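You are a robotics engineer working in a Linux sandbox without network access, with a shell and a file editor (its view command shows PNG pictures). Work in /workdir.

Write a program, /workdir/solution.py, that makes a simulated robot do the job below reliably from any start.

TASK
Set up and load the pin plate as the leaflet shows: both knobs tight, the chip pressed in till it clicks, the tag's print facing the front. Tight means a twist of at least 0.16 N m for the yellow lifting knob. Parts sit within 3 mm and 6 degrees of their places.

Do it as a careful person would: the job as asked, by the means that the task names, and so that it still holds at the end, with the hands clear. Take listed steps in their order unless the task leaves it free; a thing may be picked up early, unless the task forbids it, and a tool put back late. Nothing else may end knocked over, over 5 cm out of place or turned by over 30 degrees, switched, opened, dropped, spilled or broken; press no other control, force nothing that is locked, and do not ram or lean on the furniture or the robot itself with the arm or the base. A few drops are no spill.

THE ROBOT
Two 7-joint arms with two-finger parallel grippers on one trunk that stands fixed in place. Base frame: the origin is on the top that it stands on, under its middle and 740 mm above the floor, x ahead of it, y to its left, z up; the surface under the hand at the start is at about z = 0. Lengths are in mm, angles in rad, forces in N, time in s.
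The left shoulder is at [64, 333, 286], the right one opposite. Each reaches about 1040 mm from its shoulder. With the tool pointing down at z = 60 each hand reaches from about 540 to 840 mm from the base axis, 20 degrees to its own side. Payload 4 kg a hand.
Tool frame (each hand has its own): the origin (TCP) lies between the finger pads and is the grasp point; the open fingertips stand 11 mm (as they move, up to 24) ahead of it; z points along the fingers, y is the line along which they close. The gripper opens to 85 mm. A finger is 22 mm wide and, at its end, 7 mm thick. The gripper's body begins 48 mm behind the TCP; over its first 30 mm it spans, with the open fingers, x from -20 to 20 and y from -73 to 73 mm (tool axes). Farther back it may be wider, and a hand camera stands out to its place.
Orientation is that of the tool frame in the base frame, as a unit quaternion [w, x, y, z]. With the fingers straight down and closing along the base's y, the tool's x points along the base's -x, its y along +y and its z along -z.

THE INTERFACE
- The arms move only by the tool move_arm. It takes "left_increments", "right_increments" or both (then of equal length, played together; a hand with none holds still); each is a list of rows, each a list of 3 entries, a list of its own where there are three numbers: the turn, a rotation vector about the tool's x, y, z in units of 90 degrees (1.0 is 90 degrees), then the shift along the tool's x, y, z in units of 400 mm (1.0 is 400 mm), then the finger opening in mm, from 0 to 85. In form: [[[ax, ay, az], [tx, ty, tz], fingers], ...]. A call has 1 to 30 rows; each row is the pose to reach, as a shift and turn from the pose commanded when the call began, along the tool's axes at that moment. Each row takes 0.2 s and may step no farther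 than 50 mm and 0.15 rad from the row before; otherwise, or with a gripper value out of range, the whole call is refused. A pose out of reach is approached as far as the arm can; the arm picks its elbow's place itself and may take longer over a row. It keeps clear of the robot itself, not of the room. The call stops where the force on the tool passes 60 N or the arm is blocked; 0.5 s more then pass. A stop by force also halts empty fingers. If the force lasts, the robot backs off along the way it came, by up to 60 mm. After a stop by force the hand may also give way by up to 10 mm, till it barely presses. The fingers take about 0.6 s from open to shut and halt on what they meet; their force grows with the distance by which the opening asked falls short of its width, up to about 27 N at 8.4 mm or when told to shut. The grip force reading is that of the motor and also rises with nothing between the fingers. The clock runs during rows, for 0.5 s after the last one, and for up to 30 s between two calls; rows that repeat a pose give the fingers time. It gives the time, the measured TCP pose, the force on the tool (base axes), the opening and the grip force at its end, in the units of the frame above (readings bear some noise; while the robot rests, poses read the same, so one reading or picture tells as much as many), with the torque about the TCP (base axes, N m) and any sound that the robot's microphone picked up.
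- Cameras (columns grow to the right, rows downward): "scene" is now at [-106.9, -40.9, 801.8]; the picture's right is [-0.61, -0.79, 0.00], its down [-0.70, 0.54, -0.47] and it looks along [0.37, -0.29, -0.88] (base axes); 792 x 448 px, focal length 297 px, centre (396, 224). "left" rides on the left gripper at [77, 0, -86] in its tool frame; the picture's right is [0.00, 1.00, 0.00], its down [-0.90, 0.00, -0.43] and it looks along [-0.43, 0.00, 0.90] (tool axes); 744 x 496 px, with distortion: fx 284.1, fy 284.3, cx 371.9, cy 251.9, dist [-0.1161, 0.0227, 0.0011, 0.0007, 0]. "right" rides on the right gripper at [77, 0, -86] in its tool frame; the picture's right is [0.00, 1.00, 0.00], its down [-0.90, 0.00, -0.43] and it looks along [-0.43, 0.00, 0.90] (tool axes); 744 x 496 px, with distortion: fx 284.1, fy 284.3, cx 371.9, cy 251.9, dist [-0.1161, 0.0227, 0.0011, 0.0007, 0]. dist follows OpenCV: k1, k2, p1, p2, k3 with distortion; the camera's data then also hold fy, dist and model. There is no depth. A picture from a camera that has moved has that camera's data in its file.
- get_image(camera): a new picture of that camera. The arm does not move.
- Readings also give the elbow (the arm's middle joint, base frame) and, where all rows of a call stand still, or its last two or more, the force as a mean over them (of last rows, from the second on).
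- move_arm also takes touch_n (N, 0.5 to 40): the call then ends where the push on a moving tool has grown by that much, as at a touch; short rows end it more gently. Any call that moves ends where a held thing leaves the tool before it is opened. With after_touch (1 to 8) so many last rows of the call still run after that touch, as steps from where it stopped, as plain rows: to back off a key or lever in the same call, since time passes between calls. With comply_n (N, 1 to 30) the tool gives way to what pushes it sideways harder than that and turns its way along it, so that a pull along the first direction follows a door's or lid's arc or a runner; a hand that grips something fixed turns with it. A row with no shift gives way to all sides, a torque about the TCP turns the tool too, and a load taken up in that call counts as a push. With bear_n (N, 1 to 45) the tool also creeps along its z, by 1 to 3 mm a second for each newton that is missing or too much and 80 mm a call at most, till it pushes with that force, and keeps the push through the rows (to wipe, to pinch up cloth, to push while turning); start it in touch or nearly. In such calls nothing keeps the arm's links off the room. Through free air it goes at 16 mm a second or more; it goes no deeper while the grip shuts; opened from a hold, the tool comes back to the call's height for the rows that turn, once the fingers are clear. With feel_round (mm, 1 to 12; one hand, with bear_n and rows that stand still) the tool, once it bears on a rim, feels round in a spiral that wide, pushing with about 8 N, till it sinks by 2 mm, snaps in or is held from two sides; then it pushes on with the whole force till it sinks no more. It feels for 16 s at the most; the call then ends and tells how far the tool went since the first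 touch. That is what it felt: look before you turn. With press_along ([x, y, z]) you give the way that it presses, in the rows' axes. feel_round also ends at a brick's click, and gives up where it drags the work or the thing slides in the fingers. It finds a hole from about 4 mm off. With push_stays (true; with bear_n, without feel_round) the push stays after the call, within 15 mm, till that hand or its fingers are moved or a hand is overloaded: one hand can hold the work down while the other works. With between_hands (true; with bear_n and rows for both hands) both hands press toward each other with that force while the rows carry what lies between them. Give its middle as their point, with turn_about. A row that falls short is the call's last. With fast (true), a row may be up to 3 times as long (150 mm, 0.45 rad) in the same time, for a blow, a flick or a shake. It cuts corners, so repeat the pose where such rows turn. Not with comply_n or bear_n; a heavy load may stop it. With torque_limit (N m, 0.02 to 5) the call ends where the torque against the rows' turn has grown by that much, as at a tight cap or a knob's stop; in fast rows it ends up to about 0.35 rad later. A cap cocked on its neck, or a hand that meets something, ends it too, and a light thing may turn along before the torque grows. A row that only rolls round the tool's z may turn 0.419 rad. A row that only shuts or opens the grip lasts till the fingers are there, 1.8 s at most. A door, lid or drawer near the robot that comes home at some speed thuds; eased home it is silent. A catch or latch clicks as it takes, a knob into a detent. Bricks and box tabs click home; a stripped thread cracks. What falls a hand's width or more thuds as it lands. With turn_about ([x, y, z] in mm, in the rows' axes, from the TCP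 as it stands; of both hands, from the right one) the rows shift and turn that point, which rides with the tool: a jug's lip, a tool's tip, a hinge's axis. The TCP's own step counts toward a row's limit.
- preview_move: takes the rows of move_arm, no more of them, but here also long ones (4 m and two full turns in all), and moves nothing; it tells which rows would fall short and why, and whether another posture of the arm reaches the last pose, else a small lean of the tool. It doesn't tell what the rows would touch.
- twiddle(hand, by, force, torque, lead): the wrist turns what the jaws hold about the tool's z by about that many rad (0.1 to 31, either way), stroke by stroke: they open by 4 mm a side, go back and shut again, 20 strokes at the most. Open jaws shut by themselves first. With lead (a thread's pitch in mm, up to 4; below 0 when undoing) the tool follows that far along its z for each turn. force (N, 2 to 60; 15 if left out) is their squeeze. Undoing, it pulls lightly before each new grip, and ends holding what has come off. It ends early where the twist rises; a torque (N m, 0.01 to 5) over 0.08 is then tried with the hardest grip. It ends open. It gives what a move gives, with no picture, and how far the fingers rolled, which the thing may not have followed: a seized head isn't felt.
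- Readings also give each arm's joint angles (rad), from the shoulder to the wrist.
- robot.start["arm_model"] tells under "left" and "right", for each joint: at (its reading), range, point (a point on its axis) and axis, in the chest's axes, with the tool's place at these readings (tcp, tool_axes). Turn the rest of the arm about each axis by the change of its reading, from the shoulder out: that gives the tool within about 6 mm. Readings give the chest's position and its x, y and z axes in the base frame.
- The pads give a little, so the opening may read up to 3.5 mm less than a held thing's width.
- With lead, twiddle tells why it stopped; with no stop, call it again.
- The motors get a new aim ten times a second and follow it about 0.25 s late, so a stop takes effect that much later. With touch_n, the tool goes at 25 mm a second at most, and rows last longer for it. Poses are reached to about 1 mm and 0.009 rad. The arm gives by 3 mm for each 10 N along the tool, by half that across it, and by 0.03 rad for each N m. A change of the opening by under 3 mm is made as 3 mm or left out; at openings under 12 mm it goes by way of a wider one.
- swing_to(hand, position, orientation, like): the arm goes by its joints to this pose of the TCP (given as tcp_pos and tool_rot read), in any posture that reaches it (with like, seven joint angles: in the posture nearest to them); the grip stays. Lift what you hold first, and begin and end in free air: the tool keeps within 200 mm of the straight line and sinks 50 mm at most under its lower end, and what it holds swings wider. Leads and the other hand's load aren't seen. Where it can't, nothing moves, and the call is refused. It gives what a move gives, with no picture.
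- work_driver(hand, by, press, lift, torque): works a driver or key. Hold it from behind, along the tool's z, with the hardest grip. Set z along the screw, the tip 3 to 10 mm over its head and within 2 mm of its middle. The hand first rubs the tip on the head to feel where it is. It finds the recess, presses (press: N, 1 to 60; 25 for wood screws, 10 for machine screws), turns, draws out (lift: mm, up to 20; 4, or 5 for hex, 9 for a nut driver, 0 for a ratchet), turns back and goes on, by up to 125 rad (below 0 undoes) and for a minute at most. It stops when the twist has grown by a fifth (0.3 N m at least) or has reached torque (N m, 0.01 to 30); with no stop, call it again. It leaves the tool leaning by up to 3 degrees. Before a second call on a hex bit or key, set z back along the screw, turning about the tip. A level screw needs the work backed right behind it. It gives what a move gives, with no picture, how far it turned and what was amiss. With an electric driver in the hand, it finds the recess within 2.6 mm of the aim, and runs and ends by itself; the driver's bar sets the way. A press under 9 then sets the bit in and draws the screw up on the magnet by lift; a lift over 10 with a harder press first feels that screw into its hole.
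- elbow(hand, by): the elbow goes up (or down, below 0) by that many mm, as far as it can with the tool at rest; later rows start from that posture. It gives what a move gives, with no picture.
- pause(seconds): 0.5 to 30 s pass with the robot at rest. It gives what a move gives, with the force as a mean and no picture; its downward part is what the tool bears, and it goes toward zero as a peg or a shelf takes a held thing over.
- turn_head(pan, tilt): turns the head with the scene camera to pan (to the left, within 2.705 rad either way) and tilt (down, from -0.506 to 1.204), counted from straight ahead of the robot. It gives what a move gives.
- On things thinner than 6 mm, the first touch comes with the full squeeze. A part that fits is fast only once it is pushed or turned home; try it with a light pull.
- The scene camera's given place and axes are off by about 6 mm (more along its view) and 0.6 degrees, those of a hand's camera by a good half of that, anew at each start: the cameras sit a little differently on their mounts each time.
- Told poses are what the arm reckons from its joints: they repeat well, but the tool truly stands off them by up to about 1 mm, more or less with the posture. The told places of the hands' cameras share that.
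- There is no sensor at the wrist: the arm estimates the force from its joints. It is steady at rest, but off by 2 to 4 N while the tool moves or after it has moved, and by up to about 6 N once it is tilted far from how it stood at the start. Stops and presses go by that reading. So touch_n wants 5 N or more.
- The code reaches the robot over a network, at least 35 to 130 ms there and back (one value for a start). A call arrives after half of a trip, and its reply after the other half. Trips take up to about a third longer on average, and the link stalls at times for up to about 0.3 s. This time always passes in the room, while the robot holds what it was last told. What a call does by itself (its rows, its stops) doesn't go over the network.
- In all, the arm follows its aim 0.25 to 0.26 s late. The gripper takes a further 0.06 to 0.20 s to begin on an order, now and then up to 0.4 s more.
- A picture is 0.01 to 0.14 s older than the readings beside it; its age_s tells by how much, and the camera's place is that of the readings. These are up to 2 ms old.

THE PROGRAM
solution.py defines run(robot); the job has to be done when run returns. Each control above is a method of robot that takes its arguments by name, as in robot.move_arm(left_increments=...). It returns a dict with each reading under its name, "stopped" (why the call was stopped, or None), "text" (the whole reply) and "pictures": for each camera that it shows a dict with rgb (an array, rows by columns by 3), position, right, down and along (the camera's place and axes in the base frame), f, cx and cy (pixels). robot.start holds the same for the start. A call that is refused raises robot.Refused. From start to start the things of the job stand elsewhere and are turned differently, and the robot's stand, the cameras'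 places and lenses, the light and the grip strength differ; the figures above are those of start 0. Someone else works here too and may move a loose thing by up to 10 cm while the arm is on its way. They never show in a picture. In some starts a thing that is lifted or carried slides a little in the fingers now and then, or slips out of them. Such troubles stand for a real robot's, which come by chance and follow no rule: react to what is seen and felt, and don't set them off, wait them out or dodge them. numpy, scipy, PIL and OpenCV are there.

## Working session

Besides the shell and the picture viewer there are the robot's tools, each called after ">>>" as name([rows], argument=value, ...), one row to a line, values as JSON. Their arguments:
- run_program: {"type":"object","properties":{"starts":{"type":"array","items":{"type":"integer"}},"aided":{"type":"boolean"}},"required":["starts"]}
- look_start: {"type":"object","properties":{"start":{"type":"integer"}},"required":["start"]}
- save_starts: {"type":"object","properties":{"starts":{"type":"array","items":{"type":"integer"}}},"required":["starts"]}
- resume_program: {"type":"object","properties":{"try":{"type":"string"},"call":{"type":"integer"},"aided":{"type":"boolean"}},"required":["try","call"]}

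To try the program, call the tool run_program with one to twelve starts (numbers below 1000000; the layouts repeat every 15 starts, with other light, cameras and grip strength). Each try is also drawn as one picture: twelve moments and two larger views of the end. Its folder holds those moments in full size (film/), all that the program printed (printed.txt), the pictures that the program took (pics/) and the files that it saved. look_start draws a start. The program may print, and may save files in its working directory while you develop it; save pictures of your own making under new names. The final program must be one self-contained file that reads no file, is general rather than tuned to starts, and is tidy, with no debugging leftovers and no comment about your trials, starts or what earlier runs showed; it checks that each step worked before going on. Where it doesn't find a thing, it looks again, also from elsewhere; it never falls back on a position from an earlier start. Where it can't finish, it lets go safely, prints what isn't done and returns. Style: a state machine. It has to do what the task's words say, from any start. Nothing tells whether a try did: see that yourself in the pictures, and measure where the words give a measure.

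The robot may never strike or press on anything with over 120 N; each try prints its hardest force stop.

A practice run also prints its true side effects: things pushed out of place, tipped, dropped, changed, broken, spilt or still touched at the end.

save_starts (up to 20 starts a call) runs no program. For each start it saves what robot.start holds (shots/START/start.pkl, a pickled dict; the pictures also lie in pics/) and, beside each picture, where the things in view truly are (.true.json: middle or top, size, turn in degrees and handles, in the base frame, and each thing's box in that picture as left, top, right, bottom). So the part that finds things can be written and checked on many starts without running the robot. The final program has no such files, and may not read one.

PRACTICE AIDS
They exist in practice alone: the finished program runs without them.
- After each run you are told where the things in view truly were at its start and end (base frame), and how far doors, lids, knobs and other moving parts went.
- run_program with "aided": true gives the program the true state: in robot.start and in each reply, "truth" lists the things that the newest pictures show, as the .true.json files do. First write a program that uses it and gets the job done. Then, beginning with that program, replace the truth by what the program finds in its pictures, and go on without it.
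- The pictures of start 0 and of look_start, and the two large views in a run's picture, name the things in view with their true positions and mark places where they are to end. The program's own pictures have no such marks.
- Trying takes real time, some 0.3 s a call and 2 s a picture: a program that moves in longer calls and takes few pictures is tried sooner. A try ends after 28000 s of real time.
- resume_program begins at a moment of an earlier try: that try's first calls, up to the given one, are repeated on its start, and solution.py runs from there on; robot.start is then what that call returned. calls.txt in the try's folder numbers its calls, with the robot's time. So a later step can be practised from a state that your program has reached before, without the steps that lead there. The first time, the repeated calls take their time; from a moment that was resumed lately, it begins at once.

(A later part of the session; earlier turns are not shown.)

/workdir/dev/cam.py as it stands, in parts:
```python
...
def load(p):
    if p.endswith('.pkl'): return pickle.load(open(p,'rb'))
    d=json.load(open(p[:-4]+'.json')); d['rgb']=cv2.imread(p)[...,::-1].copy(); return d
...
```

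```bash
cd /workdir && cat src/30_hand.py src/40_view.py dev/e5.py dev/t4.py dev/cam.py dev/mont.py
```

```text
# ------------------------------------------------------------------ motion

class Hand:
    """One arm of the robot, moved by absolute tool poses."""

    def __init__(self, robot, readings, side):
        self.robot, self.readings, self.side = robot, readings, side
        self.arm = Arm(robot.start, side)
        self.asked = min(self.opening, 85.0)

    def _read(self, name):
        return self.readings[f"{self.side}_{name}"]

    @property
    def pos(self):
        return np.array(self._read("tcp_pos"), float)

    @property
    def axes(self):
        return Rotation.from_quat(np.roll(self._read("tool_rot"), -1)).as_matrix()

    @property
    def joints(self):
        return np.array(self._read("joint angles"), float)

    @property
    def force(self):
        return np.array(self._read("contact_force"), float)

    @property
    def opening(self):
        return float(self._read("opening"))

    def call(self, control, **arguments):
        try:
            reply = getattr(self.robot, control)(**arguments)
        except self.robot.Refused as refusal:
            raise Setback(f"{control} was refused: {refusal}") from refusal
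        self.readings.update(reply)
        return reply

    def rows(self, pos, axes, step=30.0, hold=0):
        shift = self.axes.T @ (pos - self.pos)
        spin = turn_of(self.axes.T @ axes)
        count = int(min(max(norm(shift) / step, norm(spin) / 0.12) + 1, 30 - hold))
        shares = list(np.arange(1, count + 1) / count) + [1.0] * hold
        return [[(spin * s / (np.pi / 2)).tolist(), (shift * s / 400).tolist(), float(self.asked)] for s in shares]

    def move(self, pos=None, axes=None, opening=None, step=30.0, hold=0, **options):
        """A straight move; what is left out stays as it is."""
        if opening is not None:
            self.asked = float(np.clip(opening, 0, 85))
        rows = self.rows(self.pos if pos is None else pos, self.axes if axes is None else axes, step, hold)
        return self.call("move_arm", **{f"{self.side}_increments": rows}, **options)

    def grip(self, opening):
        return self.move(opening=opening, hold=1)

    def swing(self, q):
        joints, axes = self.arm.forward(q)
        reply = self.call("swing_to", hand=self.side, position=joints[7].tolist(), like=q.tolist(),
                          orientation=np.roll(Rotation.from_matrix(axes).as_quat(), 1).tolist())
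        if reply["stopped"] or norm(self.pos - joints[7]) > 15:
            raise Setback(f"the {self.side} arm did not arrive: {reply['stopped']}")

    def capsules(self):
        """The arm as an obstacle for the other one."""
        p = self.arm.forward(self.joints)[0]
        camera = self.pos + self.axes @ vec(70, 0, -130)
        return [(p[0] * (1, 1, 0), p[0], COLUMN_RADIUS), (p[0] + 60 * UP, p[1], COLUMN_RADIUS + 10),
                (p[1], p[3], 75), (p[3], p[5], 70), (p[5], p[6], 65), (p[6], p[7], 90), (camera, camera, 65)]


# ------------------------------------------------------------------ vision

class View:
    """A picture with its camera. `told` is the camera's pose as the robot gives it."""

    def __init__(self, picture, side=None, hand=None):
        self.side = side
        self.rgb = np.asarray(picture["rgb"], np.float32)
        self.focal = vec(picture["f"], picture.get("fy", picture["f"]))
        self.centre = vec(picture["cx"], picture["cy"])
        self.dist = np.array(picture.get("dist", np.zeros(5)), float)
        axes = np.array([picture["right"], picture["down"], picture["along"]], float).T
        self.told = np.array(picture["position"], float), Rotation.from_matrix(axes).as_matrix()
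        self.origin, self.axes = self.told
        self.free = np.zeros(self.rgb.shape[:2], np.uint8)
        self.free[2:-2, 2:-2] = 1
        self.holes = None
        if hand is not None:
            self.tool = hand.pos, hand.axes
            self._hide(hand_balls(hand.opening))

    def _hide(self, balls):
        middles = carry(balls, *self.tool)
        depth = (middles - self.origin) @ self.axes[:, 2]
        for (u, v), radius, d in zip(self.project(middles), balls[:, 3], depth):
            if d > 25 and abs(u) < 2000 and abs(v) < 2000:
                size = self.focal[0] * (radius + 4.5) / d
                cv2.circle(self.free, (int(u), int(v)), int(size), 0, -1)

    def correct(self, error):
        """Places the camera by a shift and a turn in its own axes."""
        origin, axes = self.told
        self.origin, self.axes = origin + axes @ error[:3], axes @ turn(error[3:])

    def project(self, points):
        """Pixels of points; those behind the camera or far aside land outside the picture."""
        seen = (np.asarray(points) - self.origin) @ self.axes
        depth = np.maximum(seen[..., 2], 1e-3)
        x, y = np.clip(seen[..., 0] / depth, -9, 9), np.clip(seen[..., 1] / depth, -9, 9)
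        k1, k2, p1, p2, k3 = self.dist
        r2 = x * x + y * y
        near = np.minimum(r2, 4.5)
        scale = 1 + near * (k1 + near * (k2 + near * k3))
        bent = np.stack([x * scale + 2 * p1 * x * y + p2 * (r2 + 2 * x * x),
                         y * scale + 2 * p2 * x * y + p1 * (r2 + 2 * y * y)], -1)
        return bent * self.focal + self.centre

    def sample(self, points, image=None):
        """The picture's values at points (rows, columns, 3), and which of them it shows."""
        pixels = self.project(points).astype(np.float32)
        values = cv2.remap(self.rgb if image is None else image, pixels, None, cv2.INTER_LINEAR)
        return values, cv2.remap(self.free, pixels, None, cv2.INTER_NEAREST) > 0

    def through(self, points, z):
        """Where the lines of sight to points meet the height z."""
        rays = points - self.origin
        return self.origin + rays * ((z - self.origin[2]) / rays[..., 2])[..., None]


def grid(low, high, step, z):
    """Points of a level grid; rows run along x and columns along y."""
    x, y = np.meshgrid(np.arange(low[0], high[0] + step / 2, step),
                       np.arange(low[1], high[1] + step / 2, step), indexing="ij")
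    return np.stack([x, y, np.full_like(x, z, float)], -1)


def ring_kernel(inner, outer):
    size = int(np.ceil(outer)) + 1
    r = np.hypot(*np.mgrid[-size:size + 1, -size:size + 1])
    kernel = (np.clip(outer - r + 0.5, 0, 1) - np.clip(inner - r + 0.5, 0, 1) * (inner > 0)).astype(np.float32)
    return kernel / kernel.sum()


def peaks(score, least, apart):
    """Rows and columns of the local maxima over `least`, the best first."""
    top = cv2.dilate(score, np.ones((2 * apart + 1,) * 2, np.uint8))
    found = np.argwhere((score >= top) & (score > least))
    return found[np.argsort(-score[tuple(found.T)])]


import pickle,time,types
def run(robot):
    np.set_printoptions(precision=2,suppress=True,linewidth=200)
    readings=dict(robot.start); hands={s:Hand(robot,readings,s) for s in SIDES}
    log=open('log.txt','w'); shots=[]
    def planner(side):
        fx=Obstacles();fx.box((70,0,-50),(360,950,50),np.eye(3))
        th=Obstacles();th.post((0,0),58,85);th.box((15,0,95),(75,35,22),np.eye(3));th.capsule((0,0,100),(-150,0,740),35);th.capsule((-130,0,790),(-130,0,790),110)
        th.box((-50-87,-400,150-50),(100,500,220),about(1,-np.radians(25)))
        for c in hands['left' if side=='right' else 'right'].capsules(): th.capsule(*c)
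        return Planner(hands[side].arm,fx,th)
    def look(side,cam,heading,lean,snap=True):
        t=time.time();P=planner(side);h=hands[side]
        hs=np.radians(heading+np.array([-10,0,10.]));R=tool_axes(hs,np.radians(lean)+0*hs);pos=np.array(cam,float)-R@vec(77,0,-86)
        balls=hand_balls(85);cost,pose,q=P.postures(pos,R,balls)
        if not len(cost): print('no posture',side,cam,file=log);return
        k=np.argmin(cost+travel_cost(q,h.joints));path=P.path(h.joints,q[k],balls)
        print(side,cam,cost[k],path,time.time()-t,file=log)
        for w in path:
            try: h.swing(w)
            except Setback as e: print(e,file=log);print(e)
            print('   ',h.joints,readings['clock'],file=log)
        if snap: shot(side)
    def shot(cam):
        r=robot.get_image(camera=cam);h=hands.get(cam)
        shots.append((cam,r['pictures'][cam],h and types.SimpleNamespace(pos=h.pos,axes=h.axes,opening=h.opening),r.get('truth'),dict((k,v) for k,v in readings.items() if 'joint a' in k)))
    look('left',(330,120,400),180,0,False)
    look('right',(80,-660,400),180,5)
    look('right',(50,-570,380),250,0)
    look('right',(340,-400,330),350,0)
    look('right',(350,-230,330),20,-10)
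    look('right',(330,-480,250),300,-10)
    look('right',(290,-700,390),330,0)
    robot.turn_head(pan=-1.3,tilt=1.1);shot('scene')
    look('left',(130,-110,380),180,5)
    look('left',(230,-280,300),230,20)
    look('left',(310,-60,390),330,5)
    pickle.dump(shots,open('shots.pkl','wb'))
import sys,glob; sys.path.insert(0,'dev')
from cam import *
from scipy.optimize import least_squares
from scipy.spatial.transform import Rotation as Rot
from scipy.ndimage import map_coordinates, gaussian_filter
F=['002_start0/pics/%s.png'%n for n in('000_right','009_right','012_right','014_right','017_right','025_left','027_left','029_left')]+['003_start0/pics/%s.png'%n for n in('014_right','020_right','036_left')]+['004_start0/snap018.pkl']
P=[load('runs/'+f) for f in F]
def holes(dx=46,dy=51,r1=22.5,r2=28.5):
    H=[]
    for sx,sy in[(1,-1),(1,1),(-1,-1),(-1,1)]:
        for k in range(6):
            r=r2 if k%2==0 else r1;a=k*np.pi/3
            H.append([205+sx*dx+r*np.cos(a),-390+sy*dy+r*np.sin(a),16])
    return np.array(H)
def corr(p,d):
    q=dict(p);R=Rc(p)@Rot.from_rotvec(d[3:]).as_matrix();q['position']=p['position']+Rc(p)@d[:3];q['right'],q['down'],q['along']=R.T;return q
def find(p,X,rad=4.2,S=7):
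    s=4;im=rect(p,X-[S+8,S+8,0],(0,1,0),(1,0,0),2*(S+8),2*(S+8),s).astype(np.float32).mean(2)
    g=np.mgrid[-7*s:7*s+1,-7*s:7*s+1]/s;r=np.hypot(*g)
    ki=((r<rad)&(r>rad-1.5)).astype(np.float32);ko=((r>rad)&(r<rad+1.5)).astype(np.float32)
    I=cv2.filter2D(im,-1,ki/ki.sum());O=cv2.filter2D(im,-1,ko/ko.sum());sc=((O-I)/(O+10))[8*s:-8*s,8*s:-8*s]
    i,j=np.unravel_index(sc.argmax(),sc.shape)
    if not(0<i<sc.shape[0]-1 and 0<j<sc.shape[1]-1) or sc.max()<.2: return None
    di=(sc[i-1,j]-sc[i+1,j])/2/(sc[i-1,j]+sc[i+1,j]-2*sc[i,j]);dj=(sc[i,j-1]-sc[i,j+1])/2/(sc[i,j-1]+sc[i,j+1]-2*sc[i,j])
    return X+[(i+di)/s-S,(j+dj)/s-S,0]
obs=[]
for n,p in enumerate(P):
    for k,X in enumerate(holes()):
        uv=proj(p,X)[0]; Xc=(X-p['position'])@Rc(p)
        if not(10<uv[0]<734 and 10<uv[1]<440) or np.hypot(*Xc[:2])>1.5*Xc[2]: continue
        Y=find(p,X)
        if Y is not None: obs.append((n,k,proj(p,Y)[0]))
N=len(P)
def res(x):
    H=holes(x[0],x[1],x[2],x[3]); H[:,:2]+=x[4:6]; H[:,2]+=x[6]
    r=[]
    for n in range(N):
        o=[(k,uv) for m,k,uv in obs if m==n]
        q=corr(corr(P[n],x[7:13] if 'left' in F[n] else x[13:19]),x[19+6*n:25+6*n])
        if o: r.append((proj(q,H[[k for k,_ in o]])-[uv for _,uv in o]).ravel()/.3)
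    return np.r_[np.concatenate(r),(x[19:].reshape(-1,6)/[.5,.5,.5,.002,.002,.002]).ravel(),(x[7:19].reshape(2,6)/[4,4,4,.01,.01,.01]).ravel()]
s=least_squares(res,np.r_[46,51,22.5,28.5,np.zeros(15+6*N)],loss='cauchy',x_scale='jac')
x=s.x;print(x[:7]);np.set_printoptions(precision=3);print(x[7:19].reshape(2,6)*[1,1,1,57,57,57]);print(x[19:].reshape(-1,6)*[1,1,1,57,57,57]);r=s.fun[:2*len(obs)]*.3;print(len(obs),np.median(abs(r)),(abs(r)>1).sum())
Q=[corr(corr(P[n],x[7:13] if 'left' in F[n] else x[13:19]),x[19+6*n:25+6*n]) for n in range(N)]
pickle.dump((Q,x),open('dev/ba.pkl','wb'))
def R(n,c,w,h,s):
    im=rect(Q[n],np.array(c,float)+[x[4]-h/2,x[5]-w/2,x[6]],(0,1,0),(1,0,0),w,h,s).copy()
    for k in range(-30,31,5):
        cv2.line(im,(int((w/2+k)*s),0),(int((w/2+k)*s),14 if k==0 else 6),(255,0,0),1);cv2.line(im,(0,int((h/2+k)*s)),(14 if k==0 else 6,int((h/2+k)*s)),(255,0,0),1)
    return im
rows=[np.hstack([R(2,(135,-515,16),60,30,8),R(3,(135,-515,16),60,30,8),R(8,(135,-515,16),60,30,8)]),
np.hstack([R(2,(205,-520,16),30,30,8),R(3,(205,-520,16),30,30,8),R(8,(205,-520,16),30,30,8),R(9,(205,-520,16),30,30,8),R(6,(205,-260,16),30,30,8),R(10,(205,-260,16),30,30,8)]),
np.hstack([R(6,(270,-260,16),30,30,8),R(7,(270,-260,16),30,30,8),R(11,(270,-260,16),30,30,8),R(6,(228.5,-339,16),30,30,8),R(3,(228.5,-441,16),30,30,8),R(2,(228.5,-441,16),30,30,8)])]
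save('pics/m.png',np.vstack(rows))
import numpy as np, cv2, pickle, json
np.set_printoptions(precision=2, suppress=True, linewidth=160)
def load(p):
    if p.endswith('.pkl'): return pickle.load(open(p,'rb'))
    d=json.load(open(p[:-4]+'.json')); d['rgb']=cv2.imread(p)[...,::-1].copy(); return d
def KD(p):
    K=np.array([[p['f'],0,p['cx']],[0,p.get('fy',p['f']),p['cy']],[0,0,1.]]); return K,np.array(p.get('dist',[0]*5),float)
def Rc(p): return np.array([p['right'],p['down'],p['along']],float).T
def ray(p,uv):
    K,D=KD(p); n=cv2.undistortPointsIter(np.array(uv,float).reshape(-1,1,2),K,D,None,None,(3,50,1e-9)).reshape(-1,2)
    return np.c_[n,np.ones(len(n))]@Rc(p).T
def onz(p,uv,z):
    d=ray(p,uv); o=np.array(p['position'],float); return o+d*((z-o[2])/d[:,2])[:,None]
def proj(p,X):
    K,D=KD(p); Xc=(np.array(X,float).reshape(-1,3)-p['position'])@Rc(p)
    x=Xc[:,0]/Xc[:,2];y=Xc[:,1]/Xc[:,2];r2=x*x+y*y;k=1+D[0]*r2+D[1]*r2*r2+D[4]*r2**3
    xd=x*k+2*D[2]*x*y+D[3]*(r2+2*x*x); yd=y*k+D[2]*(r2+2*y*y)+2*D[3]*x*y
    return np.c_[xd*K[0,0]+K[0,2],yd*K[1,1]+K[1,2]]
def tri(obs):
    A=np.zeros((3,3));b=np.zeros(3)
    for p,uv in obs:
        d=ray(p,uv)[0];d/=np.linalg.norm(d);M=np.eye(3)-np.outer(d,d);A+=M;b+=M@p['position']
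    return np.linalg.solve(A,b)
def rect(p,o,ex,ey,w,h,s=2):
    u,v=np.meshgrid(np.arange(int(w*s))/s,np.arange(int(h*s))/s)
    X=np.array(o)+u[...,None]*np.array(ex)+v[...,None]*np.array(ey)
    m=proj(p,X.reshape(-1,3)).reshape(u.shape+(2,)).astype(np.float32)
    return cv2.remap(p['rgb'],m[...,0],m[...,1],cv2.INTER_CUBIC)
def save(f,im): cv2.imwrite(f,im[...,::-1] if im.ndim==3 else im)
import sys
from PIL import Image, ImageDraw
def mont(files,out,cols=2,scale=1.0,crop=None):
    ims=[Image.open(f).convert('RGB') for f in files]
    if crop: ims=[i.crop(crop) for i in ims]
    ims=[i.resize((int(i.width*scale),int(i.height*scale)),Image.LANCZOS) for i in ims]
    w=max(i.width for i in ims);h=max(i.height for i in ims)
    W=Image.new('RGB',(w*cols,h*((len(ims)+cols-1)//cols)))
    for k,i in enumerate(ims):
        ImageDraw.Draw(i).text((3,3),files[k].split('/')[-1],fill=(255,0,255))
        W.paste(i,((k%cols)*w,(k//cols)*h))
    W.save(out)
if __name__=='__main__':
    import argparse
    a=argparse.ArgumentParser();a.add_argument('out');a.add_argument('files',nargs='+');a.add_argument('-c',type=int,default=2);a.add_argument('-s',type=float,default=1);a.add_argument('-r',default=None)
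    a=a.parse_args(); mont(a.files,a.out,a.c,a.s,tuple(map(int,a.r.split(','))) if a.r else None)
```

View /workdir/start0/pics/000_scene.png

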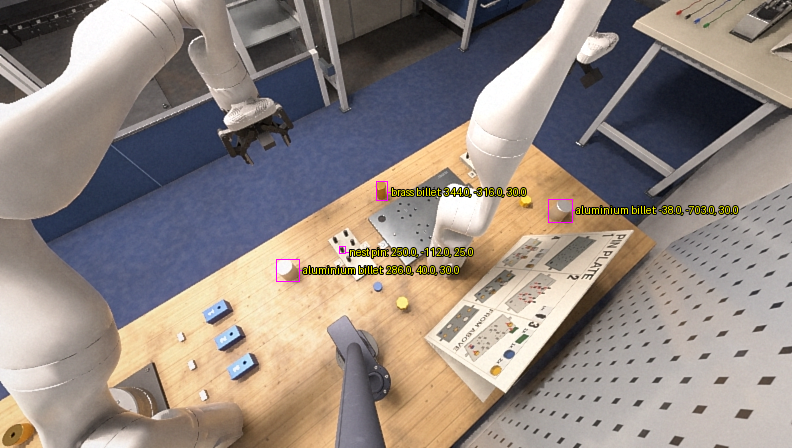

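```bash
cd /workdir && ls runs runs/007_start15 runs/007_start15/pics pics shots/0 shots/0/pics && cat runs/007_start15/log.txt | head -30; python3 - <<'E'
import json
t=json.load(open('shots/0/pics/000_scene.true.json'))
print(json.dumps(t)[:5000])
E
```

```text
pics:
leaf0.png
m.png
m2.png
r0.png
r1.png
r2.png
sc0.png
sc1.png
sc2.png

runs:
002_start0
003_start0
004_start0
005_start3
006_start2
007_start15
007_start16
007_start17
007_start18
007_start19
007_start20
007_start21
007_start22

runs/007_start15:
calls.txt
film
film.png
log.txt
pics
printed.txt
shots.pkl
solution.py

runs/007_start15/pics:
000_left.json
000_left.png
000_right.json
000_right.png
000_scene.json
000_scene.png
004_right.json
004_right.png
006_right.json
006_right.png
009_right.json
009_right.png
011_right.json
011_right.png
013_right.json
013_right.png
016_right.json
016_right.png
018_scene.json
018_scene.png
020_left.json
020_left.png
023_left.json
023_left.png
026_left.json
026_left.png

shots/0:
pics
start.pkl

shots/0/pics:
000_left.json
000_left.png
000_left.true.json
000_right.json
000_right.png
000_right.true.json
000_scene.json
000_scene.png
000_scene.true.json
left (330, 120, 400) 0.0 [array([ 0.57,  0.25, -0.  ,  1.54,  0.  ,  1.35,  2.75])] 0.006293058395385742
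    [ 0.56  0.25 -0.02  1.54  0.    1.35  2.75] 3.2
right (80, -660, 400) 0.0 [array([-1.22,  0.08,  0.  ,  1.78,  0.09,  1.3 , -1.77])] 0.005707502365112305
    [-1.17  0.07  0.06  1.79  0.08  1.29 -1.76] 5.1
right (50, -570, 380) 0.0 [array([-1.42, -0.31, -0.  ,  2.15, -0.  ,  1.3 , -0.68])] 0.0058519840240478516
    [-1.41 -0.3   0.01  2.15 -0.    1.3  -0.68] 9.1
right (340, -400, 330) 0.0 [array([-0.34, -0.15, -0.  ,  2.21, -0.  ,  1.08,  0.34])] 0.0058743953704833984
    [-0.35 -0.15 -0.01  2.21 -0.    1.08  0.34] 12.9
right (350, -230, 330) 0.0 [array([ 0.3 , -0.02,  0.  ,  2.07,  0.04,  1.27,  0.21])] 0.00552821159362793
    [ 0.17 -0.02 -0.13  2.06  0.04  1.27  0.21] 15.3
right (330, -480, 250) 0.0 [array([-0.46,  0.12,  0.  ,  2.23, -0.08,  0.96, -0.35])] 0.005625486373901367
    [-0.4   0.12  0.07  2.23 -0.1   0.95 -0.34] 17.8
right (290, -700, 390) 0.0 [array([-1.09,  0.15,  0.  ,  1.71, -0.  ,  1.29,  0.39])] 0.005909442901611328
    [-1.06  0.15  0.03  1.71 -0.01  1.29  0.4 ] 20.8
left (130, -110, 380) 0.0 [array([ 1.22,  0.44, -0.  ,  1.36, -0.08,  1.39,  2.11])] 0.006009817123413086
    [ 1.21  0.44 -0.02  1.36 -0.07  1.38  2.1 ] 24.9
left (230, -280, 300) 0.0 [array([ 1.06,  0.76, -0.  ,  1.15, -0.37,  1.18,  1.51])] 0.005749225616455078
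    [ 1.05  0.77 -0.03  1.14 -0.34  1.19  1.49] 27.5
left (310, -60, 390) 0.0 [array([ 1.07,  0.17, -0.  ,  1.7 ,  0.03,  1.19, -0.39])] 0.006378173828125
    [ 1.13  0.17  0.07  1.7   0.02  1.19 -0.36] 33.8
{"time_s": 0.0, "things": [{"name": "nest pin", "centre": [286.0, -668.0, 25.0], "size": [12.0, 12.0, 42.0], "yaw": 90.0, "tilt": 0, "foot_top_z": [4.0, 46.0]}, {"name": "nest pin", "centre": [286.0, -632.0, 25.0], "size": [12.0, 12.0, 42.0], "yaw": 90.0, "tilt": 0, "foot_top_z": [4.0, 46.0]}, {"name": "nest pin", "centre": [250.0, -668.0, 25.0], "size": [12.0, 12.0, 42.0], "yaw": 90.0, "tilt": 0, "foot_top_z": [4.0, 46.0]}, {"name": "nest pin", "centre": [286.0, -148.0, 25.0], "size": [12.0, 12.0, 42.0], "yaw": 90.0, "tilt": 0, "foot_top_z": [4.0, 46.0]}, {"name": "nest pin", "centre": [286.0, -112.0, 25.0], "size": [12.0, 12.0, 42.0], "yaw": 90.0, "tilt": 0, "foot_top_z": [4.0, 46.0]}, {"name": "nest pin", "centre": [250.0, -148.0, 25.0], "size": [12.0, 12.0, 42.0], "yaw": 90.0, "tilt": 0, "foot_top_z": [4.0, 46.0]}, {"name": "nest pin", "centre": [250.0, -632.0, 25.0], "size": [12.0, 12.0, 42.0], "yaw": 90.0, "tilt": 0, "foot_top_z": [4.0, 46.0]}, {"name": "nest pin", "centre": [214.0, -668.0, 25.0], "size": [12.0, 12.0, 42.0], "yaw": 90.0, "tilt": 0, "foot_top_z": [4.0, 46.0]}, {"name": "nest pin", "centre": [214.0, -632.0, 25.0], "size": [12.0, 12.0, 42.0], "yaw": 90.0, "tilt": 0, "foot_top_z": [4.0, 46.0]}, {"name": "nest pin", "centre": [250.0, -112.0, 25.0], "size": [12.0, 12.0, 42.0], "yaw": 90.0, "tilt": 0, "foot_top_z": [4.0, 46.0], "box": [339, 246, 345, 253]}, {"name": "nest pin", "centre": [214.0, -148.0, 25.0], "size": [12.0, 12.0, 42.0], "yaw": 90.0, "tilt": 0, "foot_top_z": [4.0, 46.0]}, {"name": "nest pin", "centre": [214.0, -112.0, 25.0], "size": [12.0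, 12.0, 42.0], "yaw": 90.0, "tilt": 0, "foot_top_z": [4.0, 46.0]}, {"name": "brass billet", "centre": [343.0, -739.0, 30.0], "size": [32.0, 32.0, 60.0], "yaw": 109.0, "tilt": 0, "foot_top_z": [0.0, 60.0]}, {"name": "aluminium billet", "centre": [286.0, 40.0, 30.0], "size": [44.0, 44.0, 60.0], "yaw": -28.0, "tilt": 0, "foot_top_z": [0.0, 60.0], "box": [276, 259, 299, 281]}, {"name": "aluminium billet", "centre": [-38.0, -703.0, 30.0], "size": [44.0, 44.0, 60.0], "yaw": 36.0, "tilt": 0, "foot_top_z": [0.0, 60.0], "box": [548, 199, 572, 222]}, {"name": "brass billet", "centre": [344.0, -316.0, 30.0], "size": [32.0, 32.0, 60.0], "yaw": 36.0, "tilt": 0, "foot_top_z": [0.0, 60.0], "box": [376, 181, 387, 200]}]}
```

View /workdir/pics/leaf0.png

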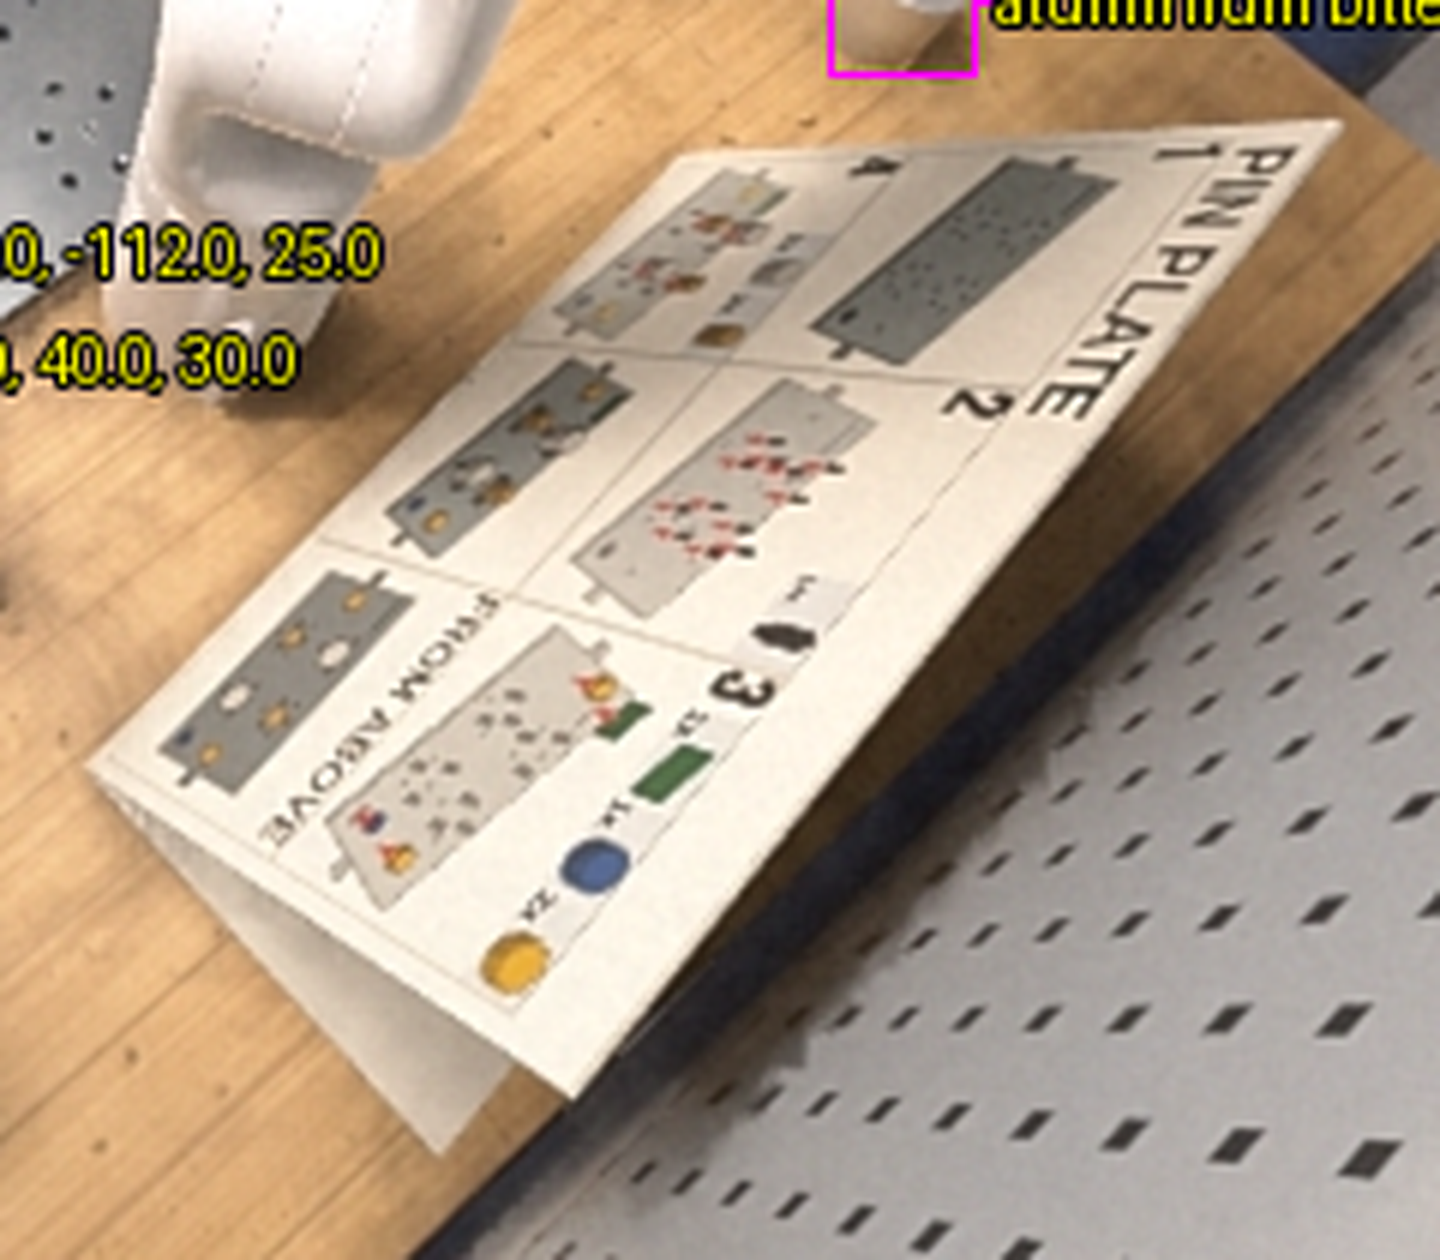

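```bash
cd /workdir && python3 dev/mont.py pics/m.png runs/007_start17/pics/0{04,06,09,11,13,16}_right.png runs/007_start17/pics/0{20,23,26}_left.png runs/007_start17/pics/018_scene.png -c 3 -s 0.8
```

```text
Traceback (most recent call last):
  File "/workdir/dev/mont.py", line 16, in <module>
    a=a.parse_args(); mont(a.files,a.out,a.c,a.s,tuple(map(int,a.r.split(','))) if a.r else None)
                      ~~~~^^^^^^^^^^^^^^^^^^^^^^^^^^^^^^^^^^^^^^^^^^^^^^^^^^^^^^^^^^^^^^^^^^^^^^^
  File "/workdir/dev/mont.py", line 4, in mont
    ims=[Image.open(f).convert('RGB') for f in files]
         ~~~~~~~~~~^^^
FileNotFoundError: [Errno 2] No such file or directory: 'runs/007_start17/pics/004_right.png'
```

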